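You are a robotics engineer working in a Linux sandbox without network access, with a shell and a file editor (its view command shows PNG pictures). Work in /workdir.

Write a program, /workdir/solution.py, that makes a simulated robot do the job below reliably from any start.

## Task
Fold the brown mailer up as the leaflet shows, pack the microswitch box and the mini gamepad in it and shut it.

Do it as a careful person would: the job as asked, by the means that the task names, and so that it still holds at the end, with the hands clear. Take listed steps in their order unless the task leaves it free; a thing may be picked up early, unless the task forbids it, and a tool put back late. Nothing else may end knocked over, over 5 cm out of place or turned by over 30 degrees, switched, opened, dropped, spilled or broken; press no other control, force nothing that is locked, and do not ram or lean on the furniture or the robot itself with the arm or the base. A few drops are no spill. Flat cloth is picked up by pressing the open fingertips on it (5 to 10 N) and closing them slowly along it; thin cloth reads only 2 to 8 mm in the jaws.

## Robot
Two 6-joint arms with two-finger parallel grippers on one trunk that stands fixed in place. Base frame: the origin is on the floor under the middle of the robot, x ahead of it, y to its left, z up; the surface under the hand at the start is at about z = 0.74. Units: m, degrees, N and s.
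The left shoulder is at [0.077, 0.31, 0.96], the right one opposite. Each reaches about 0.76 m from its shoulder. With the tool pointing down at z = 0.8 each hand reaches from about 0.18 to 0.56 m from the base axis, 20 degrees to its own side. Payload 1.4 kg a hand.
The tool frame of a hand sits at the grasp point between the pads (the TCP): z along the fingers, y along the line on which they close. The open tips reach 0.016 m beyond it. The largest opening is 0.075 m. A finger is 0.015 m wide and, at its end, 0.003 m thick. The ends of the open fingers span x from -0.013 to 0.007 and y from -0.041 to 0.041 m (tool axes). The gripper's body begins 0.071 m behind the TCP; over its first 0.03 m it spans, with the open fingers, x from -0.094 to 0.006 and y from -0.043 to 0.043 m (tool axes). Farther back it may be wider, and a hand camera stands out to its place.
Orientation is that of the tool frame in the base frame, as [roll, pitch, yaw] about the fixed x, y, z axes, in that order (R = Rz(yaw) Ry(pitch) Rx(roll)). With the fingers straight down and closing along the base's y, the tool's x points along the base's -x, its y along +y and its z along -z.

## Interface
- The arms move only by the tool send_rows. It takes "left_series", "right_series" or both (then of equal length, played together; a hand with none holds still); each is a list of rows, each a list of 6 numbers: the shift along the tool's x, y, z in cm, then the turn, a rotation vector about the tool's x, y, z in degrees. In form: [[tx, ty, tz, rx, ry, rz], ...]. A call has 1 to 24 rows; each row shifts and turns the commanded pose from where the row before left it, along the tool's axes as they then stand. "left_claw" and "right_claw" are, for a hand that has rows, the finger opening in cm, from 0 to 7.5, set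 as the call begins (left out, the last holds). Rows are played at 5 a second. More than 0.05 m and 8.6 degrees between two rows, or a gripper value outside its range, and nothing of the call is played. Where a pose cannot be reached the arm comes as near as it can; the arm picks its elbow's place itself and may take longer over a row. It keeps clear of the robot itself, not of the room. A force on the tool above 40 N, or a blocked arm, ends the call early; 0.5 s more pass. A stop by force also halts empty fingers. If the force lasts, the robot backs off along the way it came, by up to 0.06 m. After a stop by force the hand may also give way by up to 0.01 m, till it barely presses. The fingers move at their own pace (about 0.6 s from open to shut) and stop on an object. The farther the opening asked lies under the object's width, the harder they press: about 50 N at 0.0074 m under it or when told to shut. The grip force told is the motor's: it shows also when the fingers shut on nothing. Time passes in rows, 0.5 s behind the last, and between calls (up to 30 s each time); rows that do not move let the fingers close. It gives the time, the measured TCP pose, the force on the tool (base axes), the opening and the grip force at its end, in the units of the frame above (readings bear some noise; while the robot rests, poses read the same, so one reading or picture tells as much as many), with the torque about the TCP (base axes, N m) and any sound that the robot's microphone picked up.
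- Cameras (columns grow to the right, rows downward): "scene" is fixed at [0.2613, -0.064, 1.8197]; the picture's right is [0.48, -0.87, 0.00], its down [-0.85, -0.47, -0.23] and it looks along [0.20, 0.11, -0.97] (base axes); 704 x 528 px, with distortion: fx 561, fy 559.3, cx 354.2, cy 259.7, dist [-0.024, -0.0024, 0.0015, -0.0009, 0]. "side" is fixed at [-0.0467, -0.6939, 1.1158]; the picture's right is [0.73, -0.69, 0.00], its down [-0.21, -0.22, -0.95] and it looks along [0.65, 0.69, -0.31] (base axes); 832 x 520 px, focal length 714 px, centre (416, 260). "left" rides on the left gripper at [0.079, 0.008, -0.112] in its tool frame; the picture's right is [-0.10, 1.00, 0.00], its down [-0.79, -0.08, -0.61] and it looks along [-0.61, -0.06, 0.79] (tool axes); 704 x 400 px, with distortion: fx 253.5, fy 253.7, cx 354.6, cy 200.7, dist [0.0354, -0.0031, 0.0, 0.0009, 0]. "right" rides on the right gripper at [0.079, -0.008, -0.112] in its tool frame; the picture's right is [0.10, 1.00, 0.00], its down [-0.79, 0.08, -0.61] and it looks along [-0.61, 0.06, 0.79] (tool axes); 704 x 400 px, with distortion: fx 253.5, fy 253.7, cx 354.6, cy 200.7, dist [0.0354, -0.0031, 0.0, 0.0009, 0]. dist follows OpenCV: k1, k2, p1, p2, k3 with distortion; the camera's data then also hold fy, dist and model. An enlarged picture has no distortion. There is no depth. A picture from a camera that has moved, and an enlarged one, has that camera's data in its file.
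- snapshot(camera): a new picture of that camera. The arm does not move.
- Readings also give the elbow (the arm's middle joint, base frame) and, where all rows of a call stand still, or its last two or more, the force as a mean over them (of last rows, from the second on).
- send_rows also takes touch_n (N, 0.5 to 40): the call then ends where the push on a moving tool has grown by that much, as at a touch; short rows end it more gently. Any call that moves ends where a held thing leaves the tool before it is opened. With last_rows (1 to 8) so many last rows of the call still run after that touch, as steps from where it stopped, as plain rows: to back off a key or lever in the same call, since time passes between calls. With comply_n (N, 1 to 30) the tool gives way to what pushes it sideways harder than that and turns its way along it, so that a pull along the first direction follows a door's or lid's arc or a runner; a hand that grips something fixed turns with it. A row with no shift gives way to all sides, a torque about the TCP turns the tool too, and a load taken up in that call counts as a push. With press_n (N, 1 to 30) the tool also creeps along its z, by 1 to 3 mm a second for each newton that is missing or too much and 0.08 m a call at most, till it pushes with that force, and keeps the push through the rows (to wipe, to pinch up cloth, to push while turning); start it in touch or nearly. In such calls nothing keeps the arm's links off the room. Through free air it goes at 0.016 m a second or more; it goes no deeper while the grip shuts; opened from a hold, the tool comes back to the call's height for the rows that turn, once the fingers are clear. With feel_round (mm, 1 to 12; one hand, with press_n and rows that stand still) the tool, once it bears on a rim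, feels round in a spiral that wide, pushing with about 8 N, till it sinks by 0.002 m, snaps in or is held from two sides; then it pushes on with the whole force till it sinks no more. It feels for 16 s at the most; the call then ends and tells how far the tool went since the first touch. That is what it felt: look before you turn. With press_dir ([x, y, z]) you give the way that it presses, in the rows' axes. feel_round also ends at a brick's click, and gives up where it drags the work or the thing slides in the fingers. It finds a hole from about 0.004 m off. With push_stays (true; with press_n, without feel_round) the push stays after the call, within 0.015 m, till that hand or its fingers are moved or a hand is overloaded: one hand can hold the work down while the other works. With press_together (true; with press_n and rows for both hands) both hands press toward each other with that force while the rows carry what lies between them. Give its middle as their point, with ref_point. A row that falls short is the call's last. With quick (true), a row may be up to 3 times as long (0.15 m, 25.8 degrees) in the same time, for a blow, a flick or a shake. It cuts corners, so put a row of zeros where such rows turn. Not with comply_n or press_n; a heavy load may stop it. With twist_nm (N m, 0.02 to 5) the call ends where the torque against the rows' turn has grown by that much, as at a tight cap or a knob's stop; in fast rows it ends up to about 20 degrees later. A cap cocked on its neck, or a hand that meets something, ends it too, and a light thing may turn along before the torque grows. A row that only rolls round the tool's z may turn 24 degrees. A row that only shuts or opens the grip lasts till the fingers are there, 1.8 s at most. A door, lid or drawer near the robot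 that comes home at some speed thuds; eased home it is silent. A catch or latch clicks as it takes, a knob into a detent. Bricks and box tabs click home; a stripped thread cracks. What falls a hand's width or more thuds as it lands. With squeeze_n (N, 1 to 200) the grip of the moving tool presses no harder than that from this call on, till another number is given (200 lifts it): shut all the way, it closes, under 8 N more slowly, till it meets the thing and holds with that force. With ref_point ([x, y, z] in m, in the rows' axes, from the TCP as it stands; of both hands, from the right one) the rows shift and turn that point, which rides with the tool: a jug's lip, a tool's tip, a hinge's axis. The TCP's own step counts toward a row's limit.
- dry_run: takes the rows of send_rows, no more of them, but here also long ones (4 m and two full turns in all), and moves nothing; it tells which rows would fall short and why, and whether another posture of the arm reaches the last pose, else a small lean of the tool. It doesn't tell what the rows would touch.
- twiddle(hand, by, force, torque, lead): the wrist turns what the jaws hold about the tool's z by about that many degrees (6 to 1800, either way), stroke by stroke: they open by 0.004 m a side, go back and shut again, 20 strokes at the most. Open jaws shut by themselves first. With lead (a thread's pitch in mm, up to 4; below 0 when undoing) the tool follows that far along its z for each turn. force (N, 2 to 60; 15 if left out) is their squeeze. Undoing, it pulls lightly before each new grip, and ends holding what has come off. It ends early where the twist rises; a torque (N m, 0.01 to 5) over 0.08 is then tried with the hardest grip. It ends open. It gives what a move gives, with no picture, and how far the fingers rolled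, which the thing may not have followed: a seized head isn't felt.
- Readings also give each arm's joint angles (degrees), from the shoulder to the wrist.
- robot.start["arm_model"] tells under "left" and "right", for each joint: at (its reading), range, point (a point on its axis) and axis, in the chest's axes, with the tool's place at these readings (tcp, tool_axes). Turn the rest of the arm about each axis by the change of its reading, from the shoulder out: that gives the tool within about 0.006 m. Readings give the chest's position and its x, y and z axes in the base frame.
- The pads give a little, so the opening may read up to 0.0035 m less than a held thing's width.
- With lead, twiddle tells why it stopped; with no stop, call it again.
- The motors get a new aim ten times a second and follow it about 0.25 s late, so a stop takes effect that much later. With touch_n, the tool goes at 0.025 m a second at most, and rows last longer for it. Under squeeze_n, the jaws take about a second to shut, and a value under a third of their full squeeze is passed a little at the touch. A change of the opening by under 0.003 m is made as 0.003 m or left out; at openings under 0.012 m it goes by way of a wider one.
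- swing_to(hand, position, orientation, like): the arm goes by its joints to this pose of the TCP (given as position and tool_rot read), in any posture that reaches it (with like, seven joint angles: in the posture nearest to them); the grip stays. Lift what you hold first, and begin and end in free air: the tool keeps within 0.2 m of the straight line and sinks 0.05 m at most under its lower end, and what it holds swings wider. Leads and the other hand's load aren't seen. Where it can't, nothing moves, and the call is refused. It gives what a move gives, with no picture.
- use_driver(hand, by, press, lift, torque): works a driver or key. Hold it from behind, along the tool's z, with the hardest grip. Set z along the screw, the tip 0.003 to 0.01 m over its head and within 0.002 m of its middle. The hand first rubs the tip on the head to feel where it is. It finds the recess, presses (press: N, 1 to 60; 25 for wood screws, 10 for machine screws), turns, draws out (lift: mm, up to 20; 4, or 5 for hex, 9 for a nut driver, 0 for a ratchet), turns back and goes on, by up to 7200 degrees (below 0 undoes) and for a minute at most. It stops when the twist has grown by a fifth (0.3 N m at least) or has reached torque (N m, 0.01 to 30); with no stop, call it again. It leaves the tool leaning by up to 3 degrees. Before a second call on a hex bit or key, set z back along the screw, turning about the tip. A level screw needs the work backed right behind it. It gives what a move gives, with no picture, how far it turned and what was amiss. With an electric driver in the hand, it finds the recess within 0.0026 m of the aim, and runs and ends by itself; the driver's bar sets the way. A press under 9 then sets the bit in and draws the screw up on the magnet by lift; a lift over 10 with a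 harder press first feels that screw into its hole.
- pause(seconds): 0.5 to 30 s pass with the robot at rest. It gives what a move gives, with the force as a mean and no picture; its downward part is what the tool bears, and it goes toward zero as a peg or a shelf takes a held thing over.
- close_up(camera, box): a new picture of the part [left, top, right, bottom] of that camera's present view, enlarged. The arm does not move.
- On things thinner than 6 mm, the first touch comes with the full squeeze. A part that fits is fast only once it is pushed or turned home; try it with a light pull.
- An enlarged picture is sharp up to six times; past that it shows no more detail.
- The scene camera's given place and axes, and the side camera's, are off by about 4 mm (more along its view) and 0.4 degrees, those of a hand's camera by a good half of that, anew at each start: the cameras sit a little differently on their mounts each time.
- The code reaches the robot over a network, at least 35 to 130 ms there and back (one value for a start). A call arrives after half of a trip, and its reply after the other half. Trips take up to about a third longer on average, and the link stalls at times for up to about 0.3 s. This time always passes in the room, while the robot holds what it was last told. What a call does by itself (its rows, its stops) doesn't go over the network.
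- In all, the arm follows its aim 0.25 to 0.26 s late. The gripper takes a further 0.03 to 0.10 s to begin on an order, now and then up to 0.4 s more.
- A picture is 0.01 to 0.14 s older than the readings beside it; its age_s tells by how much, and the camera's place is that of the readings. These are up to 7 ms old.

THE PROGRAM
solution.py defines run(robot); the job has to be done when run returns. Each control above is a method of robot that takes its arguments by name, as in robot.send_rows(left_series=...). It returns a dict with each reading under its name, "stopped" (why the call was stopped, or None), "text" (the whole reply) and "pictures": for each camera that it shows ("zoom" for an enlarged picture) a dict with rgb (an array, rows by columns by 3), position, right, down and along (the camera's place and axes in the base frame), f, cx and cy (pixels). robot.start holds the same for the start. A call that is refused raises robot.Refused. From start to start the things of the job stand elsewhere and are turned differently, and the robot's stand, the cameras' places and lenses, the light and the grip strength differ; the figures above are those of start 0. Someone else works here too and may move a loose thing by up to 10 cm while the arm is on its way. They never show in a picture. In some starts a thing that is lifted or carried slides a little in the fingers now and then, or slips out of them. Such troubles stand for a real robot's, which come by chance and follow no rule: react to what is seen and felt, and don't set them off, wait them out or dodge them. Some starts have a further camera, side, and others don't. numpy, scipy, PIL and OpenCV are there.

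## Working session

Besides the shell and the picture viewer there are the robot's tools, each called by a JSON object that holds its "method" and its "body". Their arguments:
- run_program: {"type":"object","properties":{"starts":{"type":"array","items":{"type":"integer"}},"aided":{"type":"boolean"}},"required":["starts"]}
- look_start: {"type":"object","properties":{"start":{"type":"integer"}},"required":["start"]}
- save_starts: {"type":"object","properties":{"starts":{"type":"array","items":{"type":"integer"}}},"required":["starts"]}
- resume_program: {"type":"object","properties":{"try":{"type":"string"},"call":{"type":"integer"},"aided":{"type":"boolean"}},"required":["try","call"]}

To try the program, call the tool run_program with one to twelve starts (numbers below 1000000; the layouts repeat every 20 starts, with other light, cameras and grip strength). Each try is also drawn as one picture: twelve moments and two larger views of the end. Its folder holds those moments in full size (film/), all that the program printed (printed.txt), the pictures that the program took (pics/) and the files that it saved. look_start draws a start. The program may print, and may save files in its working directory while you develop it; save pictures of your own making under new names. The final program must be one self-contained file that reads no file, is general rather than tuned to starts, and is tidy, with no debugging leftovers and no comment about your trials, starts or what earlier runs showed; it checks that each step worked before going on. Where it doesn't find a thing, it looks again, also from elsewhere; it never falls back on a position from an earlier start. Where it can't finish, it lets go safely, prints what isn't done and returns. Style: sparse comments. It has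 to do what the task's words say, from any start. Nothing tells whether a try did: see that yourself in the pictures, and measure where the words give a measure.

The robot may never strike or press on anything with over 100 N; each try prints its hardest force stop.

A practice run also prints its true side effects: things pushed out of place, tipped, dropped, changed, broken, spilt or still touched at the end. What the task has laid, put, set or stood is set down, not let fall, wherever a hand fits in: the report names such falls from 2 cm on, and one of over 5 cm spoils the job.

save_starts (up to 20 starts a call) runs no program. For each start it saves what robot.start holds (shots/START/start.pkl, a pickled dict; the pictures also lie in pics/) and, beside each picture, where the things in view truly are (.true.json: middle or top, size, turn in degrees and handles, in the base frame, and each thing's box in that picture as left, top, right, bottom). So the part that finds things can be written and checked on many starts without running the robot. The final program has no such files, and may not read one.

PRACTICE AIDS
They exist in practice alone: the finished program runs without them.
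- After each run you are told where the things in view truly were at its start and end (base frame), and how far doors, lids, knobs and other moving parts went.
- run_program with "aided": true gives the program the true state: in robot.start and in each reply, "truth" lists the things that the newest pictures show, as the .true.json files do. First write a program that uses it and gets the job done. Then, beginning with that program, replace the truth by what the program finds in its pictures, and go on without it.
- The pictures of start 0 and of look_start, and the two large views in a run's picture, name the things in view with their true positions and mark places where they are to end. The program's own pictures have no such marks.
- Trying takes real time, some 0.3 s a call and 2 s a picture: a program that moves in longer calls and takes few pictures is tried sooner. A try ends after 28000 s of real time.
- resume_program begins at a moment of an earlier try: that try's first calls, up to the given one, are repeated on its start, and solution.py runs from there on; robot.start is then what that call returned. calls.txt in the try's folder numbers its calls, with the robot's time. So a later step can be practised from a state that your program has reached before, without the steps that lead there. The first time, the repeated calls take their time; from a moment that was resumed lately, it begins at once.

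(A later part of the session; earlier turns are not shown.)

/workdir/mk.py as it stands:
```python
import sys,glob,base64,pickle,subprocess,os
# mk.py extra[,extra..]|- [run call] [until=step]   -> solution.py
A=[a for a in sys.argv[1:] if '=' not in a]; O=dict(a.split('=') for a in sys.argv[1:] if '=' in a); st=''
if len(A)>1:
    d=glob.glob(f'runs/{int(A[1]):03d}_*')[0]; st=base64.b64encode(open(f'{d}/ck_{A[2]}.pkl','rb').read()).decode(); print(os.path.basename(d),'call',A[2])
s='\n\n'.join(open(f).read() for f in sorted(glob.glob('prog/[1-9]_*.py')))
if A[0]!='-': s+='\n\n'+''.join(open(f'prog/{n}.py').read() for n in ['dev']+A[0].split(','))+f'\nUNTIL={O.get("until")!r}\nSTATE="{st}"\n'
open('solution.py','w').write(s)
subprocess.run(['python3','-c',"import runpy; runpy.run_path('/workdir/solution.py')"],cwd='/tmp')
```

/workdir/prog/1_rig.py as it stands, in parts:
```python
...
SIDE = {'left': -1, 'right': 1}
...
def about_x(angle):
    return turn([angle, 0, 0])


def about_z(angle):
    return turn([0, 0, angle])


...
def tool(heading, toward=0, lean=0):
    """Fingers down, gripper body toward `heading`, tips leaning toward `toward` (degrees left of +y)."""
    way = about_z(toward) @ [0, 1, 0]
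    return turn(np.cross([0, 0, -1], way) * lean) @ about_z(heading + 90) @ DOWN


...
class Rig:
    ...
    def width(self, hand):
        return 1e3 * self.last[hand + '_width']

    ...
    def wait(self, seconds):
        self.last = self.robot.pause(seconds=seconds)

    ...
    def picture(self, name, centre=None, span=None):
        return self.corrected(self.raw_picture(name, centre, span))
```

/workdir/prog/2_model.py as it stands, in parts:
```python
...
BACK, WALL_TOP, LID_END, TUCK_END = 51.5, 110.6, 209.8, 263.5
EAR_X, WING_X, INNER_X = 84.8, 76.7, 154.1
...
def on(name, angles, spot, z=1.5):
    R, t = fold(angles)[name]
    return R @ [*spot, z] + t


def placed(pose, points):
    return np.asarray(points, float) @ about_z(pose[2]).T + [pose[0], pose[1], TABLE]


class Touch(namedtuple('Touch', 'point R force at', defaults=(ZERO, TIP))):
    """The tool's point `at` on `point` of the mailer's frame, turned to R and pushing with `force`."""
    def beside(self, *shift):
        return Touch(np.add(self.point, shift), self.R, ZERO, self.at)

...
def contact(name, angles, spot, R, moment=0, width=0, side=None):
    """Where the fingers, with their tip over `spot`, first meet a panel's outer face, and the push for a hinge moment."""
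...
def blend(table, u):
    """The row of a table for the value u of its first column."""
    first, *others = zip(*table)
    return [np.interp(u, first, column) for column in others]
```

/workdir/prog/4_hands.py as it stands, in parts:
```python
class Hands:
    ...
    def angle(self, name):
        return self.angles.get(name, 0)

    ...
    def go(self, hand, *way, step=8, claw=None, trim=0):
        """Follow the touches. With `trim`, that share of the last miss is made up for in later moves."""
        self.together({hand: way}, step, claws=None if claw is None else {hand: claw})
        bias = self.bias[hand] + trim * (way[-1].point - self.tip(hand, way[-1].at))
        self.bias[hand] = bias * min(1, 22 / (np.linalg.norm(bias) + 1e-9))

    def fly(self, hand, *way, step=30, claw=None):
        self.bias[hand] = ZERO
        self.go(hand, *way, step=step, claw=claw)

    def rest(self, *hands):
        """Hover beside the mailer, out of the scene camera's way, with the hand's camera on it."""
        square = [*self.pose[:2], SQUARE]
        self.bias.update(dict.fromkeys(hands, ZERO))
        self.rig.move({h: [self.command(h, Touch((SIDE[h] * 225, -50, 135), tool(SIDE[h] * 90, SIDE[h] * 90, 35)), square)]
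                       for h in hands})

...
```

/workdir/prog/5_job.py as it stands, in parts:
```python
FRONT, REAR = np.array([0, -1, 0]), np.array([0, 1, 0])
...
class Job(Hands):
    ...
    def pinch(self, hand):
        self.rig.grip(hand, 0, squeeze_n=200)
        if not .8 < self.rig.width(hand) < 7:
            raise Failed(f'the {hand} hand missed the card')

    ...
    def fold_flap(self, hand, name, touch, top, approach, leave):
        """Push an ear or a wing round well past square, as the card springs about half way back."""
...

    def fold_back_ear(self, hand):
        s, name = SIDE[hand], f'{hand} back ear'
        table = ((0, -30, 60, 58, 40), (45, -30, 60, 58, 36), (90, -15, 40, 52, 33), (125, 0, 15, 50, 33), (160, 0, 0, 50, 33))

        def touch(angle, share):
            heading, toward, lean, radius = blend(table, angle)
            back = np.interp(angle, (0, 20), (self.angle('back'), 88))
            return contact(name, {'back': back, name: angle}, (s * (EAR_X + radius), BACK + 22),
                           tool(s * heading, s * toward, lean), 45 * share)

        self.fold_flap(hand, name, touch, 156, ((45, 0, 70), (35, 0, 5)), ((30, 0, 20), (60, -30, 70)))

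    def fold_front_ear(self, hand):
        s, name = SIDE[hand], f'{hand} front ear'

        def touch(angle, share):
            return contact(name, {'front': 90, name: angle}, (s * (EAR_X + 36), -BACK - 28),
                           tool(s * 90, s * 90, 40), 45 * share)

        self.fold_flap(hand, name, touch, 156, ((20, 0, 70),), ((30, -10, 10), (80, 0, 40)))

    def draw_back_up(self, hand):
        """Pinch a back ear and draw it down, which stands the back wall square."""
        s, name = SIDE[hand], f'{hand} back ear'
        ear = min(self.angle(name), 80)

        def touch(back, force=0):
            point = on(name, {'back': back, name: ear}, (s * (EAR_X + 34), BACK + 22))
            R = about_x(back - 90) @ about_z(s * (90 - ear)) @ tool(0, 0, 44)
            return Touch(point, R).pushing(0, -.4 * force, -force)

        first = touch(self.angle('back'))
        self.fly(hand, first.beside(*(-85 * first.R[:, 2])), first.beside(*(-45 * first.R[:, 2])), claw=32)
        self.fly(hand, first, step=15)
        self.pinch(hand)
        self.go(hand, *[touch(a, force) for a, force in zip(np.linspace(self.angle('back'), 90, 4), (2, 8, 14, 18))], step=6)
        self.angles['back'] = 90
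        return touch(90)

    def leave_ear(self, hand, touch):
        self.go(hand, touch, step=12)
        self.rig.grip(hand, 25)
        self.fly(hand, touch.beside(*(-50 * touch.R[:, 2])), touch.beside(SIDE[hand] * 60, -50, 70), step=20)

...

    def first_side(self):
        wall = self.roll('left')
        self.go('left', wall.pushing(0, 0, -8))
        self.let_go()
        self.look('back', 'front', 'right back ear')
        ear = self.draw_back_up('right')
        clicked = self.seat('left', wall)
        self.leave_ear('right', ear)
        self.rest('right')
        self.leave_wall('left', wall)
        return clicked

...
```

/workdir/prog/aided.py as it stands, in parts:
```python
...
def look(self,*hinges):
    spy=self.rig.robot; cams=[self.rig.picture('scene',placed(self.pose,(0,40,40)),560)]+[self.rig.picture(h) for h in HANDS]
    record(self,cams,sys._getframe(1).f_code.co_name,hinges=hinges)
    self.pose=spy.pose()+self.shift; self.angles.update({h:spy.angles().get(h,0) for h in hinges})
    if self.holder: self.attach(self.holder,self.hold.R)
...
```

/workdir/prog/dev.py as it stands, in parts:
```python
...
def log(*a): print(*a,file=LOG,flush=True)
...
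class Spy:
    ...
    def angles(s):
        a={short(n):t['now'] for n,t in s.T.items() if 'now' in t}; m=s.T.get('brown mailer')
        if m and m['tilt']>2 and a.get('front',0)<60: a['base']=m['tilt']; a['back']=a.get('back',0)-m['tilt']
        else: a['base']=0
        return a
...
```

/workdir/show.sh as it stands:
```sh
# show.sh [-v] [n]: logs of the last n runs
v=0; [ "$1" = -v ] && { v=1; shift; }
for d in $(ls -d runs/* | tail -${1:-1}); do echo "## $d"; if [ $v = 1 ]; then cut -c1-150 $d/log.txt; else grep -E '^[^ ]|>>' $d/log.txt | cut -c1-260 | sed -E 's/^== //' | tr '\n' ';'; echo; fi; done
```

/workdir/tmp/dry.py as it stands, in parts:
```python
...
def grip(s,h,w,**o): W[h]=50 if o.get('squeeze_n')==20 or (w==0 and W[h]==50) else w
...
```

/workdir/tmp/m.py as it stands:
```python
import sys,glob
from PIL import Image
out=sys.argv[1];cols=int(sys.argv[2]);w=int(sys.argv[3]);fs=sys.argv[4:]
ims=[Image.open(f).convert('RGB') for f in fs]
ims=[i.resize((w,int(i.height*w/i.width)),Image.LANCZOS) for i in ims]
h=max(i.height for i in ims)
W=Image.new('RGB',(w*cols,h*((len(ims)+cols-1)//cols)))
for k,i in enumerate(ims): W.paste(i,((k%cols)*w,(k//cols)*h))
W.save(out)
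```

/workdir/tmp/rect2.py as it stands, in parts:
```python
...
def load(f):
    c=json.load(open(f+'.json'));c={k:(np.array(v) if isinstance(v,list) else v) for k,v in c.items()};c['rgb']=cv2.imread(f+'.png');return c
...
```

```bash
cd /workdir; python3 - <<'E'
s=open('prog/5_job.py').read()
a=s.index("    def fold_back_ear"); b=s.index("    def leave_ear")
s=s[:a]+'''    def fold_back_ear(self, hand):
        s, name = SIDE[hand], f'{hand} back ear'
        table = ((0, -30, 60, 58, 40, self.angle('back')), (45, -30, 60, 58, 36, 86), (90, -15, 40, 52, 33, 86),
                 (125, 0, 15, 50, 33, 78), (160, 0, 0, 55, 33, 64), (180, 0, 0, 55, 33, 58))

        def touch(angle, share):
            heading, toward, lean, radius, back = blend(table, angle)
            return contact(name, {'back': back, name: angle}, (s * (EAR_X + radius), BACK + 22),
                           tool(s * heading, s * toward, lean), 45 * share)

        self.fold_flap(hand, name, touch, 176, ((45, 0, 70), (35, 0, 5)), ((30, 0, 20), (60, -30, 70)))

    def fold_front_ear(self, hand):
        s, name = SIDE[hand], f'{hand} front ear'

        def touch(angle, share):
            R = about_x(np.interp(angle, (110, 170), (0, -18))) @ tool(s * 90, s * 90, 40)
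            return contact(name, {'front': 90, name: angle}, (s * (EAR_X + 34), -BACK - 28), R, 45 * share)

        self.fold_flap(hand, name, touch, 172, ((20, 0, 70),), ((30, -10, 10), (80, 0, 40)))

    def draw_back_up(self, hand, angle):
        """Pinch a back ear and turn it down, which stands the back wall up."""
        s, name = SIDE[hand], f'{hand} back ear'
        ear = min(self.angle(name), 86)

        def touch(back):
            point = on(name, {'back': back, name: ear}, (s * (EAR_X + 30), BACK + 24))
            return Touch(point, about_x(back - 90) @ about_z(s * (90 - ear)) @ tool(0, 0, 40))

        first = touch(self.angle('back'))
        self.fly(hand, first.beside(*(-85 * first.R[:, 2])), first.beside(*(-45 * first.R[:, 2])), claw=26)
        self.fly(hand, first, step=15)
        self.pinch(hand)
        self.go(hand, *[touch(a) for a in np.linspace(self.angle('back'), angle, 5)], step=6)
        self.angles['back'] = 90
        return touch(90)

'''+s[b:]
s=s.replace("self.rig.grip(hand, 25)\n","self.rig.grip(hand, 18)\n")
s=s.replace("""    def first_side(self):
        wall""","""    def first_side(self):
        ear = self.draw_back_up('left', 94)
        self.rig.wait(10)
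        self.leave_ear('left', ear)
        self.rest('left')
        self.look('back')
        wall""").replace("draw_back_up('right')","draw_back_up('right', 100)")
open('prog/5_job.py','w').write(s)
E
python3 mk.py aided; python3 tmp/dry.py from=RBE to=rollR | cut -c1-160 | head -30; python3 - <<'E'
import pickle
st=pickle.load(open('/workdir/runs/060_start7/ck_91.pkl','rb')); print(st['job']['k'])
E
python3 mk.py aided 60 91 until=rollR
```

```text
RBE fold_back_ear:806/fold_flap:789 r cam table 6
RBE fold_back_ear:806/fold_flap:790 r p0 finger-back 1
RBE fold_back_ear:806/fold_flap:790 r cam table 8
RFE fold_front_ear:815/fold_flap:790 r p0 j5-tuck 6
swap hold_front:773 arms body-finger 12
swap hold_front:775 arms finger-finger 8
swap hold_front:777/let_go:582 arms finger-finger 8
swap hold_front:777/let_go:584 arms finger-finger 9
LBE fold_back_ear:806/fold_flap:789 l cam table 6
LBE fold_back_ear:806/fold_flap:790 l p0 finger-back 0
LBE fold_back_ear:806/fold_flap:790 l cam table 8
LFE fold_front_ear:815/fold_flap:790 l p0 j5-tuck 6
rollL first_side:889/draw_back_up:828 l p0 finger-lid -1
rollL first_side:889/draw_back_up:828 l p0 finger-tuck 0
rollL first_side:889/draw_back_up:828 l p0 body-tuck 1
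rollL first_side:889/draw_back_up:828 l p0 finger-LW -1
rollL first_side:889/draw_back_up:828 l p0 body-lid -1
rollL first_side:889/draw_back_up:828 l p0 body-LW -0
rollL first_side:891/leave_ear:837 l p0 finger-lid -0
rollL first_side:891/leave_ear:837 l p0 finger-LFE 2
rollL first_side:891/leave_ear:837 l p0 finger-LBE 0
rollL first_side:891/leave_ear:837 l p0 finger-LW -1
rollL first_side:891/leave_ear:837 l p0 body-lid -1
rollL first_side:891/leave_ear:837 l p0 body-tuck 1
rollL first_side:891/leave_ear:837 l p0 body-LW 4
rollL first_side:891/leave_ear:837 l p0 finger-tuck -1
rollL first_side:898/draw_back_up:828 r p0 finger-lid -1
rollL first_side:898/draw_back_up:828 r p0 finger-tuck 1
rollL first_side:898/draw_back_up:828 r p0 body-tuck 1
rollL first_side:898/draw_back_up:828 r p0 finger-RW -0
6
060_start7 call 91
```

```bash
cd /workdir; sed -i 's/about_z(s \* (90 - ear)) @ tool(0, 0, 40)/about_z(s * (90 - ear)) @ tool(0, 0, 45)/' prog/5_job.py; python3 mk.py aided 60 91 until=rollR
```

```text
060_start7 call 91
```

{"method": "resume_program", "body": {"try": "060_start7", "call": 91, "aided": true}}

```text
start 7: the program ran to its end; ended at 443 s after 106 calls; force stops 0; side effects: mailer left side is still touched; mailer left inner is still touched; picture: runs/066_start7/film.png
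truly, at the start (base frame, m): brown mailer middle [0.412, -0.028, 0.741], turned -83.0 degrees; microswitch box middle [0.514, -0.332, 0.748], turned -22.0 degrees; brown mailer inside top [0.416, -0.027, 0.743], turned -83.0 degrees; mini gamepad middle [0.439, 0.347, 0.748], turned -146.0 degrees; brown mailer right front ear middle [0.347, -0.145, 0.741], turned to -0.0 degrees (shut 90.0, open 0.0); brown mailer front wall middle [0.332, -0.038, 0.741], turned to 0.0 degrees (shut 90.0, open 0.0); brown mailer right outer wall middle [0.428, -0.145, 0.741], turned to -0.0 degrees (shut 90.0, open 0.0); brown mailer right wall top middle [0.432, -0.177, 0.741], turned to -0.0 degrees (shut 90.0, open 0.0); brown mailer right inner wall middle [0.436, -0.209, 0.741], turned to -0.0 degrees (shut 90.0, open 0.0); brown mailer left front ear middle [0.32, 0.069, 0.741], turned to -0.0 degrees (shut 90.0, open 0.0); brown mailer right back ear middle [0.505, -0.124, 0.741], turned to 0.0 degrees (shut 90.0, open 0.0); brown mailer back wall middle [0.493, -0.017, 0.741], turned to -0.0 degrees (shut 90.0, open 0.0); brown mailer left outer wall middle [0.397, 0.089, 0.741], turned to -0.0 degrees (shut 90.0, open 0.0); brown mailer left wall top middle [0.393, 0.122, 0.741], turned to -0.0 degrees (shut 90.0, open 0.0); brown mailer left back ear middle [0.477, 0.089, 0.741], turned to 0.0 degrees (shut 90.0, open 0.0); brown mailer right lid wing middle [0.584, -0.105, 0.741], turned to 0.0 degrees (shut 90.0, open 0.0)
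truly, at the end (base frame, m): brown mailer middle [0.307, 0.244, 0.796], turned 179.0 degrees; microswitch box middle [0.514, -0.332, 0.748], turned -22.0 degrees; brown mailer inside top [0.308, 0.24, 0.794], turned 179.0 degrees; mini gamepad middle [0.439, 0.347, 0.748], turned -146.0 degrees; brown mailer left front ear middle [0.376, 0.252, 0.876], turned to 86.4 degrees (shut 90.0, open 0.0); brown mailer left wall top middle [0.384, 0.199, 0.862], turned to 32.2 degrees (shut 90.0, open 0.0); brown mailer left inner wall middle [0.361, 0.208, 0.847], turned to 93.9 degrees (shut 90.0, open 0.0); brown mailer left outer wall middle [0.389, 0.221, 0.839], turned to 85.2 degrees (shut 90.0, open 0.0); brown mailer left back ear middle [0.39, 0.192, 0.815], turned to 87.7 degrees (shut 90.0, open 0.0); brown mailer front wall middle [0.291, 0.276, 0.859], turned to 54.8 degrees (shut 90.0, open 0.0); brown mailer left lid wing middle [0.395, 0.109, 0.836], turned to 0.2 degrees (shut 90.0, open 0.0); brown mailer back wall middle [0.311, 0.182, 0.775], turned to 73.3 degrees (shut 90.0, open 0.0); brown mailer lid middle [0.3, 0.112, 0.811], turned to -0.8 degrees (shut 90.0, open 0.0); brown mailer right front ear middle [0.209, 0.256, 0.832], turned to 88.2 degrees (shut 90.0, open 0.0); brown mailer right back ear middle [0.224, 0.196, 0.771], turned to 88.3 degrees (shut 90.0, open 0.0); brown mailer tuck flap middle [0.289, 0.045, 0.845], turned to -0.0 degrees (shut 90.0, open 0.0)
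truly, parts that move: brown mailer right front ear turns from 90 (shut) to 0 (open) degrees: -0 at the start, -0 to 172 on the way, 88.2 at the end; brown mailer front wall turns from 90 (shut) to 0 (open) degrees: 0 at the start, -2.6 to 90.5 on the way, 54.8 at the end; brown mailer right outer wall turns from 90 (shut) to 0 (open) degrees: -0 at the start, -0.4 to 0.6 on the way, 0.4 at the end; brown mailer right wall top turns from 90 (shut) to 0 (open) degrees: -0 at the start, -0 to -0 on the way, -0 at the end; brown mailer right inner wall turns from 90 (shut) to 0 (open) degrees: -0 at the start, -0 to 0.6 on the way, 0.6 at the end; brown mailer left front ear turns from 90 (shut) to 0 (open) degrees: -0 at the start, -0 to 166.8 on the way, 86.4 at the end; brown mailer right back ear turns from 90 (shut) to 0 (open) degrees: 0 at the start, -4.9 to 172 on the way, 88.3 at the end; brown mailer back wall turns from 90 (shut) to 0 (open) degrees: -0 at the start, -0 to 139.1 on the way, 73.3 at the end
```

```bash
cd /workdir; sh show.sh -v
```

```text
## runs/066_start7
  fold_flap r(131 73 27)e(1 1 -4)F(0 4 -5)w0 back=72 front=90 |422 -2 -90
  fold_flap r(112 29 27)e(0 -1 2)F(-2 -6 5)w0 back=79 RBE=46
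  fold_flap r(88 15 24)e(2 -1 -2)F(-3 3 -3)w0 RBE=92
  fold_flap r(64 34 35)e(3 -1 -6)F(-4 4 -4)w0 back=67 RBE=133
  fold_flap r(50 62 28)e(-1 1 -3)F(-2 2 -2)w0 back=57 RBE=172
  fold_flap r(101 19 26)e(1 1 -3)F(0 2 -2)w0 back=62 RBE=89
  fold_flap r(161 -11 96)e(3 -1 0)F(3 -1 6)w0 
== 102 RBE t284 
  fold_flap r(131 -64 43)e(3 0 -5)F(-1 1 -3)w0 
  fold_flap r(109 -31 50)e(3 7 -4)F(-1 4 -1)w0 RFE=35
  fold_flap r(89 -15 47)e(-1 3 -1)F(-2 2 -1)w0 RFE=82
  fold_flap r(63 -22 48)e(0 -1 -2)F(-1 2 0)w0 RFE=126
  fold_flap r(56 -46 26)e(-1 1 -1)F(1 -4 2)w0 RFE=172
  fold_flap r(101 -20 50)e(1 1 1)F(1 -4 2)w0 RFE=89
  fold_flap r(181 -20 90)e(2 2 2)F(2 1 -1)w0 
== 113 RFE t298 
  hold_front r(40 -50 34)e(-1 3 -3)F(-2 4 -3)w35 
  hold_front r(39 -53 37)e(4 1 -1)F(1 -4 -11)w3 
  let_go l(-35 -53 27)e(1 1 1)F(2 0 -1)w2 
  let_go l(-145 -73 112)e(0 -1 3)F(-2 -3 0)w30 
== 123 swap t312 
  fold_flap l(-131 73 27)e(1 -2 -4)F(0 6 -3)w0 
  fold_flap l(-112 29 27)e(0 -1 3)F(0 -3 2)w0 back=78 LBE=45
  fold_flap l(-88 15 24)e(-1 -1 -1)F(1 -3 7)w0 LBE=86
  fold_flap l(-64 34 35)e(-1 0 -2)F(3 3 4)w0 back=68 LBE=128
  fold_flap l(-50 62 28)e(1 1 -2)F(5 4 -4)w0 back=55 LBE=172
  fold_flap l(-101 19 26)e(0 1 -1)F(0 6 -4)w0 back=63 LBE=89
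  fold_flap l(-161 -11 96)e(-1 -1 1)F(1 -4 3)w0 
== 134 LBE t333 
  fold_flap l(-131 -64 43)e(-1 1 -2)F(1 5 -3)w0 
  fold_flap l(-109 -31 50)e(-4 5 -2)F(0 8 -3)w0 LFE=38
  fold_flap l(-89 -15 47)e(2 4 0)F(2 8 -3)w0 LFE=77
  fold_flap l(-63 -22 48)e(1 -1 0)F(5 7 -2)w0 LFE=120
  fold_flap l(-56 -46 26)e(1 -2 0)F(1 1 -1)w0 LFE=167
  fold_flap l(-101 -20 50)e(-1 0 3)F(-2 -3 1)w0 LFE=86
  fold_flap l(-181 -20 90)e(-1 3 4)F(1 2 1)w0 
== 145 LFE t347 
  draw_back_up l(-89 11 74)e(-1 4 -1)F(2 5 0)w26 
  draw_back_up l(-87 31 34)e(0 3 -1)F(3 5 -2)w26 
  draw_back_up l(-87 20 23)e(-1 0 -5)F(0 0 -7)w2 back=78 LBE=86
  leave_ear l(-87 22 25)e(-1 -2 -4)F(2 3 0)w2 back=76
  leave_ear l(-147 -28 96)e(-1 -1 0)F(-2 -4 2)w18 
  roll l(-235 -30 8)e(3 1 -1)F(-2 6 -4)w0 
  roll r(36 -53 64)e(0 0 -2)F(2 -5 2)w3 front=74 |421 1 -91
  roll l(-200 -30 6)e(3 2 2)F(0 -2 1)w0 
  roll l(-209 -7 35)e(4 -1 2)F(2 -2 2)w0 LI=2 LO=4 LT=2
  roll r(36 -53 38)e(0 0 0)F(-3 2 -16)w3 front=89 LI=4 LO=8 LT=5 |424 -2 -91
  roll l(-144 -21 95)e(-3 4 -1)F(1 -4 3)w0 LI=7 LO=54 LT=8
  roll l(-127 -39 117)e(-2 -1 -2)F(1 -5 1)w0 LFE=88 LI=4 LO=70 LT=4
  roll l(-61 -17 94)e(4 2 5)F(3 2 -1)w44 LBE=90 LFE=90 LI=12 LO=90 LT=30
  roll l(-44 -17 67)e(9 2 6)F(3 2 -6)w44 LBE=95 LI=37 LT=64
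  roll l(-47 -17 45)e(11 1 4)F(0 1 -4)w44 LI=74 LT=66
  roll l(-68 -12 22)e(-2 3 1)F(1 1 -2)w44 LBE=89 LI=77 LO=88
  roll l(-75 -12 22)e(-1 1 2)F(-1 0 0)w30 LI=98 LT=59
  roll l(-85 -12 22)e(0 2 2)F(-3 -1 0)w9 LI=121 LO=90
  first_side l(-85 -12 22)e(-2 1 2)F(-2 -3 -6)w9 back=78
  let_go r(36 -53 38)e(-3 -1 1)F(0 -1 2)w3 
  let_go r(146 -73 123)e(1 0 0)F(1 -3 1)w30 
  draw_back_up r(89 1 68)e(0 5 -1)F(-1 3 -1)w26 
  draw_back_up r(87 27 31)e(0 4 -2)F(0 1 -1)w26 
  draw_back_up r(87 18 20)e(1 -8 -14)F(1 -5 -2)w2 back=80 RBE=87
  seat l(-85 -12 19)e(-2 1 -1)F(0 1 -19)w8 
  seat l(-85 -12 19)e(-2 1 -1)F(1 2 -21)w8 
  seat l(-85 -12 19)e(-2 2 -1)F(2 2 -22)w8 
  seat l(-85 -12 22)e(0 3 3)F(3 4 0)w8 
  leave_ear r(87 22 25)e(0 -9 -9)F(-1 3 0)w2 
  leave_ear r(147 -28 96)e(2 1 -2)F(4 -3 2)w18 
  leave_wall l(-85 -12 22)e(-1 2 2)F(0 1 0)w30 front=76 LI=106 LT=50 |424 7 -92
  leave_wall l(-180 -10 100)e(-1 2 4)F(-4 -7 1)w30 back=30 base=44 front=58 LI=102 LO=88 LT=44 |381 109 -97
ERR Failed('no click') [('<lambda>', 1194), ('check', 1190)]
end back=26 base=47 front=55 LBE=88 LFE=86 LI=94 LO=85 LT=32 lid=-1 RBE=88 RFE=88 RI=1 |307 260 179
```

```bash
cd /workdir; cat > prog/x.py <<'E'
def steps(job):
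    def A(): a=job.rig.robot.angles(); log('   ',job.rig.width('left'),a['back'],a['front'],a['lid'],a['left wing'],a['left back ear'],job.rig.last['left_ft_torque'])
    def c():
        ear=job.draw_back_up('left',94); A()
        job.rig.robot.snapshot(camera='side'); job.rig.picture('scene',placed(job.pose,(0,40,40)),400); job.rig.picture('left'); job.rig.picture('right')
        for z in (8,16,24,32):
            job.go('left',*[ear.beside(0,-z*.6,-z)]*2); A()
    return [(0,0)]*11+[('c',c)]
E
python3 mk.py aided,x 66 145
```

```text
066_start7 call 145
```

{"method": "resume_program", "body": {"try": "066_start7", "call": 145, "aided": true}}

```text
start 7: the program ran to its end; ended at 361 s after 12 calls; force stops 0; side effects: mailer front is still touched; mailer left front ear is still touched; mailer left back ear is still touched; picture: runs/067_start7/film.png
truly, at the start (base frame, m): brown mailer middle [0.412, -0.028, 0.741], turned -83.0 degrees; microswitch box middle [0.514, -0.332, 0.748], turned -22.0 degrees; brown mailer inside top [0.416, -0.027, 0.743], turned -83.0 degrees; mini gamepad middle [0.439, 0.347, 0.748], turned -146.0 degrees; brown mailer right front ear middle [0.347, -0.145, 0.741], turned to -0.0 degrees (shut 90.0, open 0.0); brown mailer front wall middle [0.332, -0.038, 0.741], turned to 0.0 degrees (shut 90.0, open 0.0); brown mailer right outer wall middle [0.428, -0.145, 0.741], turned to -0.0 degrees (shut 90.0, open 0.0); brown mailer right wall top middle [0.432, -0.177, 0.741], turned to -0.0 degrees (shut 90.0, open 0.0); brown mailer right inner wall middle [0.436, -0.209, 0.741], turned to -0.0 degrees (shut 90.0, open 0.0); brown mailer left front ear middle [0.32, 0.069, 0.741], turned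 to -0.0 degrees (shut 90.0, open 0.0); brown mailer right back ear middle [0.505, -0.124, 0.741], turned to 0.0 degrees (shut 90.0, open 0.0); brown mailer back wall middle [0.493, -0.017, 0.741], turned to -0.0 degrees (shut 90.0, open 0.0); brown mailer left outer wall middle [0.397, 0.089, 0.741], turned to -0.0 degrees (shut 90.0, open 0.0); brown mailer left wall top middle [0.393, 0.122, 0.741], turned to -0.0 degrees (shut 90.0, open 0.0); brown mailer left back ear middle [0.477, 0.089, 0.741], turned to 0.0 degrees (shut 90.0, open 0.0); brown mailer right lid wing middle [0.584, -0.105, 0.741], turned to 0.0 degrees (shut 90.0, open 0.0)
truly, at the end (base frame, m): brown mailer middle [0.424, -0.003, 0.741], turned -91.0 degrees; microswitch box middle [0.514, -0.332, 0.748], turned -22.0 degrees; mini gamepad middle [0.439, 0.347, 0.748], turned -146.0 degrees; brown mailer left back ear middle [0.458, 0.082, 0.772], turned to 88.9 degrees (shut 90.0, open 0.0); brown mailer left front ear middle [0.396, 0.083, 0.77], turned to 88.2 degrees (shut 90.0, open 0.0); brown mailer left outer wall middle [0.426, 0.115, 0.742], turned to 0.5 degrees (shut 90.0, open 0.0); brown mailer right front ear middle [0.394, -0.088, 0.77], turned to 88.7 degrees (shut 90.0, open 0.0); brown mailer front wall middle [0.372, -0.002, 0.771], turned to 88.8 degrees (shut 90.0, open 0.0); brown mailer left wall top middle [0.426, 0.148, 0.742], turned to 0.1 degrees (shut 90.0, open 0.0); brown mailer right back ear middle [0.456, -0.088, 0.772], turned to 89.3 degrees (shut 90.0, open 0.0); brown mailer left lid wing middle [0.49, 0.095, 0.85], turned to 0.3 degrees (shut 90.0, open 0.0); brown mailer back wall middle [0.48, -0.003, 0.771], turned to 83.0 degrees (shut 90.0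, open 0.0); brown mailer right outer wall middle [0.423, -0.121, 0.742], turned to 0.5 degrees (shut 90.0, open 0.0); brown mailer left inner wall middle [0.427, 0.18, 0.742], turned to 0.0 degrees (shut 90.0, open 0.0); brown mailer right wall top middle [0.422, -0.153, 0.742], turned to -0.0 degrees (shut 90.0, open 0.0); brown mailer lid middle [0.489, -0.003, 0.85], turned to 0.1 degrees (shut 90.0, open 0.0)
truly, parts that move: brown mailer right front ear turns from 90 (shut) to 0 (open) degrees: -0 at the start, -0 to 172 on the way, 88.7 at the end; brown mailer front wall turns from 90 (shut) to 0 (open) degrees: 0 at the start, 0 to 90.2 on the way, 88.8 at the end; brown mailer right outer wall turns from 90 (shut) to 0 (open) degrees: -0 at the start, -0 to 0.6 on the way, 0.5 at the end; brown mailer right wall top turns from 90 (shut) to 0 (open) degrees: -0 at the start, -0 to -0 on the way, -0 at the end; brown mailer right inner wall turns from 90 (shut) to 0 (open) degrees: -0 at the start, -0 to -0 on the way, -0 at the end; brown mailer left front ear turns from 90 (shut) to 0 (open) degrees: -0 at the start, -0 to 166.8 on the way, 88.2 at the end; brown mailer right back ear turns from 90 (shut) to 0 (open) degrees: 0 at the start, 0 to 172 on the way, 89.3 at the end; brown mailer back wall turns from 90 (shut) to 0 (open) degrees: -0 at the start, -0 to 83 on the way, 83 at the end
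```

```bash
cd /workdir; sh show.sh -v; ls runs/067*/pics | grep png | tail -4; python3 tmp/m.py tmp/a.png 2 700 $(ls runs/067*/pics/*.png | tail -4)
```

```text
## runs/067_start7
  draw_back_up l(-89 11 74)e(-1 4 0)F(2 4 -2)w26 back=63 front=89 LBE=89 LFE=86 RBE=89 RFE=89 |423 -2 -90
  draw_back_up l(-87 31 34)e(1 2 -2)F(2 5 -1)w26 
  draw_back_up l(-87 20 23)e(-2 0 -5)F(2 3 -9)w2 back=80 LBE=86
    2.0 79.6 90.2 0.1 0.3 85.8 [0.06, 0.87, -0.04]
  c l(-87 17 17)e(-1 -6 -11)F(1 3 -4)w2 
    2.0 78.8 89.3 0.1 0.3 86.7 [0.01, -0.14, 0.04]
  c l(-87 12 9)e(-2 -9 -18)F(2 3 -9)w2 
    2.0 79.6 89.2 0.1 0.3 87.1 [0.08, -0.01, 0.01]
  c l(-87 7 1)e(-3 -14 -26)F(4 6 -13)w2 LBE=88
    2.0 81.2 89.1 0.1 0.3 87.9 [0.09, -0.09, -0.04]
  c l(-87 2 -7)e(-3 -20 -32)F(4 8 -14)w2 back=83 LFE=88
    2.0 83.0 88.8 0.1 0.3 88.9 [0.22, -0.18, 0.08]
== 157 c t361 
end back=83 front=89 LBE=89 LFE=88 RBE=89 RFE=89 |424 -3 -91
183_side.png
184_zoom.png
185_left.png
186_right.png
```

View /workdir/tmp/a.png

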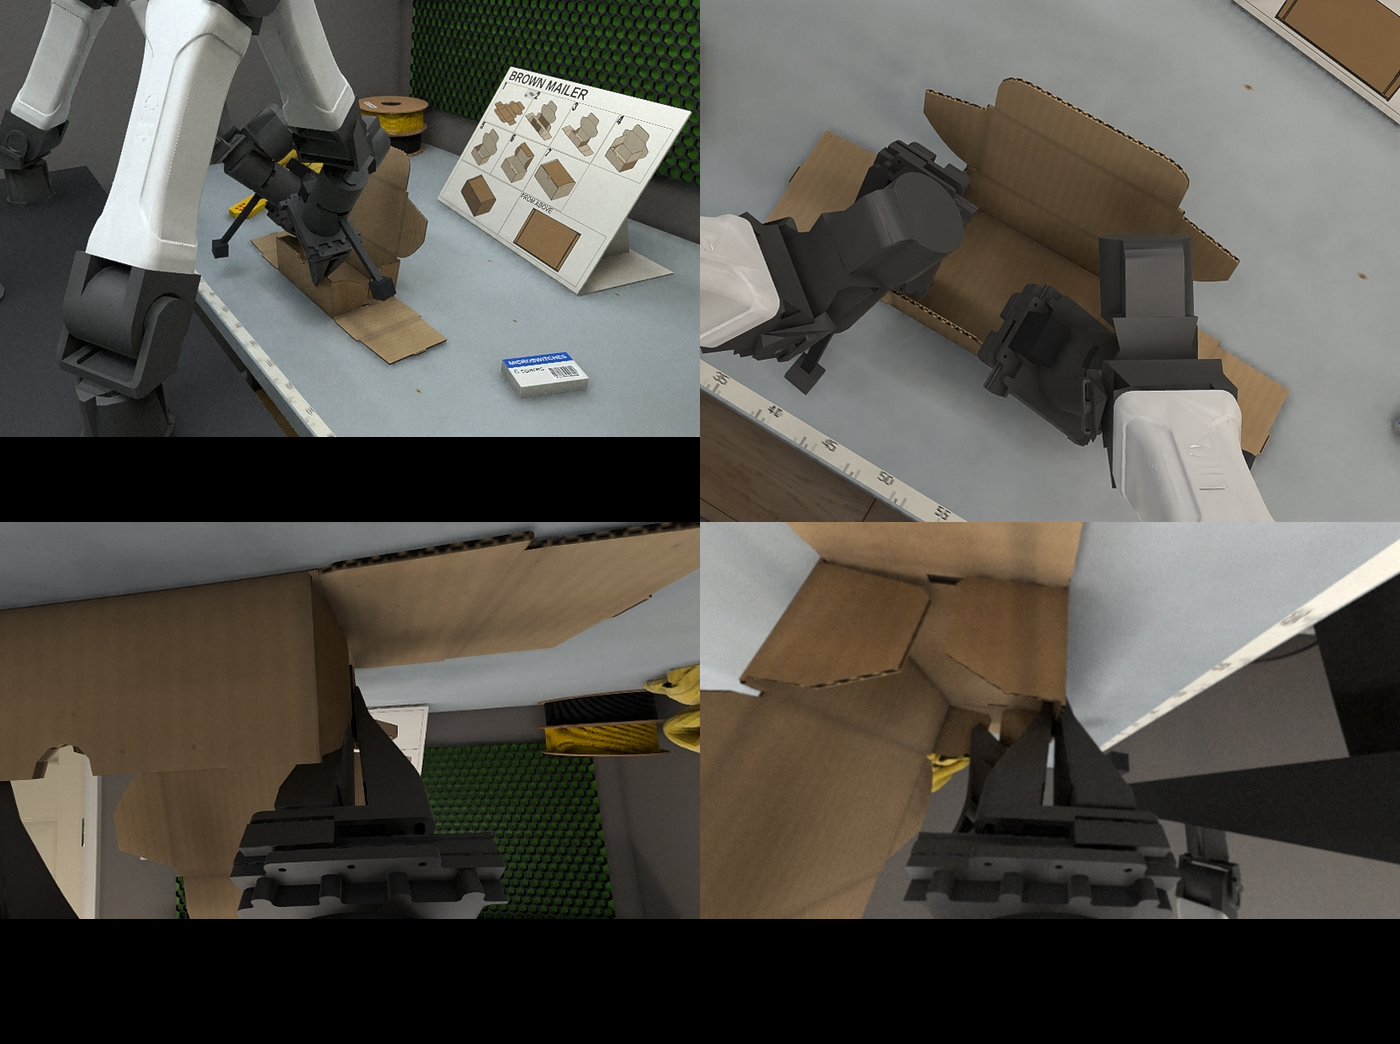

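```bash
cd /workdir
sed -i 's/(s \* (EAR_X + 30), BACK + 24))/(s * (EAR_X + 24), BACK + 35))/' prog/5_job.py; python3 mk.py aided 66 145 until=rollR
```

```text
066_start7 call 145
```

{"method": "resume_program", "body": {"try": "066_start7", "call": 145, "aided": true}}

```text
start 7: the program ran to its end; ended at 442 s after 52 calls; force stops 0; side effects: mailer right dust is still touched; mailer left side is still touched; mailer left inner is still touched; picture: runs/068_start7/film.png
truly, at the start (base frame, m): brown mailer middle [0.412, -0.028, 0.741], turned -83.0 degrees; microswitch box middle [0.514, -0.332, 0.748], turned -22.0 degrees; brown mailer inside top [0.416, -0.027, 0.743], turned -83.0 degrees; mini gamepad middle [0.439, 0.347, 0.748], turned -146.0 degrees; brown mailer right front ear middle [0.347, -0.145, 0.741], turned to -0.0 degrees (shut 90.0, open 0.0); brown mailer front wall middle [0.332, -0.038, 0.741], turned to 0.0 degrees (shut 90.0, open 0.0); brown mailer right outer wall middle [0.428, -0.145, 0.741], turned to -0.0 degrees (shut 90.0, open 0.0); brown mailer right wall top middle [0.432, -0.177, 0.741], turned to -0.0 degrees (shut 90.0, open 0.0); brown mailer right inner wall middle [0.436, -0.209, 0.741], turned to -0.0 degrees (shut 90.0, open 0.0); brown mailer left front ear middle [0.32, 0.069, 0.741], turned to -0.0 degrees (shut 90.0, open 0.0); brown mailer right back ear middle [0.505, -0.124, 0.741], turned to 0.0 degrees (shut 90.0, open 0.0); brown mailer back wall middle [0.493, -0.017, 0.741], turned to -0.0 degrees (shut 90.0, open 0.0); brown mailer left outer wall middle [0.397, 0.089, 0.741], turned to -0.0 degrees (shut 90.0, open 0.0); brown mailer left wall top middle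 [0.393, 0.122, 0.741], turned to -0.0 degrees (shut 90.0, open 0.0); brown mailer left back ear middle [0.477, 0.089, 0.741], turned to 0.0 degrees (shut 90.0, open 0.0); brown mailer right lid wing middle [0.584, -0.105, 0.741], turned to 0.0 degrees (shut 90.0, open 0.0)
truly, at the end (base frame, m): brown mailer middle [0.319, 0.227, 0.806], turned 175.0 degrees; microswitch box middle [0.514, -0.332, 0.748], turned -22.0 degrees; brown mailer inside top [0.319, 0.223, 0.806], turned 175.0 degrees; mini gamepad middle [0.439, 0.347, 0.748], turned -146.0 degrees; brown mailer left front ear middle [0.375, 0.242, 0.886], turned to 89.1 degrees (shut 90.0, open 0.0); brown mailer left outer wall middle [0.385, 0.209, 0.87], turned to 89.0 degrees (shut 90.0, open 0.0); brown mailer left inner wall middle [0.364, 0.206, 0.869], turned to 104.3 degrees (shut 90.0, open 0.0); brown mailer left wall top middle [0.369, 0.196, 0.895], turned to 46.8 degrees (shut 90.0, open 0.0); brown mailer left back ear middle [0.385, 0.173, 0.857], turned to 89.1 degrees (shut 90.0, open 0.0); brown mailer front wall middle [0.3, 0.271, 0.851], turned to 73.5 degrees (shut 90.0, open 0.0); brown mailer back wall middle [0.314, 0.161, 0.806], turned to 73.7 degrees (shut 90.0, open 0.0); brown mailer left lid wing middle [0.37, 0.102, 0.903], turned to -1.3 degrees (shut 90.0, open 0.0); brown mailer lid middle [0.283, 0.11, 0.858], turned to -0.4 degrees (shut 90.0, open 0.0); brown mailer right front ear middle [0.224, 0.255, 0.808], turned to 88.3 degrees (shut 90.0, open 0.0); brown mailer right back ear middle [0.233, 0.186, 0.779], turned to 87.8 degrees (shut 90.0, open 0.0); brown mailer right outer wall middle [0.215, 0.236, 0.752], turned to 0.8 degrees (shut 90.0, open 0.0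)
truly, parts that move: brown mailer right front ear turns from 90 (shut) to 0 (open) degrees: -0 at the start, -0 to 88.7 on the way, 88.3 at the end; brown mailer front wall turns from 90 (shut) to 0 (open) degrees: 0 at the start, 0 to 89.5 on the way, 73.5 at the end; brown mailer right outer wall turns from 90 (shut) to 0 (open) degrees: -0 at the start, -0 to 1.5 on the way, 0.8 at the end; brown mailer right wall top turns from 90 (shut) to 0 (open) degrees: -0 at the start, -0 to -0 on the way, -0 at the end; brown mailer right inner wall turns from 90 (shut) to 0 (open) degrees: -0 at the start, -0 to -0 on the way, -0 at the end; brown mailer left front ear turns from 90 (shut) to 0 (open) degrees: -0 at the start, -0 to 90.1 on the way, 89.1 at the end; brown mailer right back ear turns from 90 (shut) to 0 (open) degrees: 0 at the start, 0 to 89.3 on the way, 87.8 at the end; brown mailer back wall turns from 90 (shut) to 0 (open) degrees: -0 at the start, -0 to 91.5 on the way, 73.7 at the end
```

```bash
cd /workdir; sh show.sh -v
```

```text
## runs/068_start7
  draw_back_up l(-89 20 82)e(0 3 -1)F(4 7 -1)w26 back=63 front=89 LBE=89 LFE=86 RBE=89 RFE=89 |423 -2 -90
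  draw_back_up l(-86 40 42)e(1 2 -1)F(2 6 -1)w26 
  draw_back_up l(-86 25 35)e(1 2 -1)F(-1 -1 0)w2 back=84 LBE=86
  leave_ear l(-86 28 36)e(0 1 -2)F(3 5 -1)w2 back=82
  leave_ear l(-146 -22 106)e(0 -2 -1)F(-3 -3 2)w18 
  roll l(-235 -30 8)e(0 0 -1)F(-1 2 -2)w0 
  roll r(37 -52 64)e(0 0 -2)F(4 -7 2)w3 back=78 front=73 |421 1 -91
  roll l(-200 -30 6)e(4 0 0)F(2 -1 0)w0 
  roll l(-209 -7 35)e(6 -3 2)F(3 -2 2)w0 LO=4 LT=2
  roll r(37 -52 38)e(0 0 0)F(-3 4 -15)w3 front=90 LI=4 LO=8 LT=4 |423 -2 -91
  roll l(-144 -21 95)e(-4 4 -2)F(2 -3 2)w0 LI=8 LO=54 LT=9
  roll l(-127 -39 117)e(-3 -2 -3)F(2 -1 4)w0 LFE=88 LI=4 LO=70 LT=5
  roll l(-61 -17 94)e(4 2 4)F(3 0 -2)w44 LBE=90 LFE=90 LI=12 LO=90 LT=29
  roll l(-44 -17 67)e(9 1 6)F(2 0 -4)w44 LBE=92 LI=52 LT=52
  roll l(-47 -17 45)e(13 2 7)F(1 1 -2)w44 LBE=89 LI=79 LO=88 LT=69
  roll l(-68 -12 22)e(-1 3 1)F(0 0 -2)w44 LI=76 LT=66
  roll l(-75 -12 22)e(-1 3 2)F(0 0 -1)w30 LBE=93 LI=92 LO=90
  roll l(-85 -12 22)e(-1 3 3)F(-2 0 0)w9 LBE=90 LI=118 LT=62
  first_side l(-85 -12 22)e(-2 1 2)F(-1 0 -6)w9 
  let_go r(37 -52 38)e(-2 1 1)F(-1 1 1)w3 back=80
  let_go r(147 -72 123)e(1 1 0)F(3 -7 2)w30 
  draw_back_up r(89 9 77)e(0 4 -1)F(-2 4 -1)w26 
  draw_back_up r(86 34 40)e(-1 5 -2)F(0 1 -2)w26 
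  draw_back_up r(86 22 32)e(0 -1 -7)F(-4 2 -6)w2 back=92 front=88 RBE=86
  seat l(-85 -12 19)e(-2 0 -1)F(1 5 -18)w9 
  seat l(-85 -12 19)e(-2 2 0)F(1 2 -22)w9 
  seat l(-85 -12 19)e(-1 1 0)F(-1 1 -21)w9 
  seat l(-85 -12 22)e(0 2 3)F(0 1 -1)w9 
  leave_ear r(86 28 36)e(0 -5 -6)F(-1 3 -1)w2 back=86 RBE=88 |426 -2 -90
  leave_ear r(146 -22 106)e(2 0 -2)F(3 -2 1)w18 
  leave_wall l(-85 -12 22)e(-2 0 1)F(1 2 0)w30 back=82 front=76 LI=105 LT=52 |425 7 -92
  leave_wall l(-180 -10 100)e(0 2 4)F(-1 -1 3)w30 back=76 LT=50 RO=2 |405 109 -96
ERR Failed('no click') [('<lambda>', 1194), ('check', 1190)]
end back=74 front=74 LBE=89 LFE=89 LI=104 LO=89 LT=47 LW=-1 RBE=88 RFE=88 RO=1 |320 237 175
```

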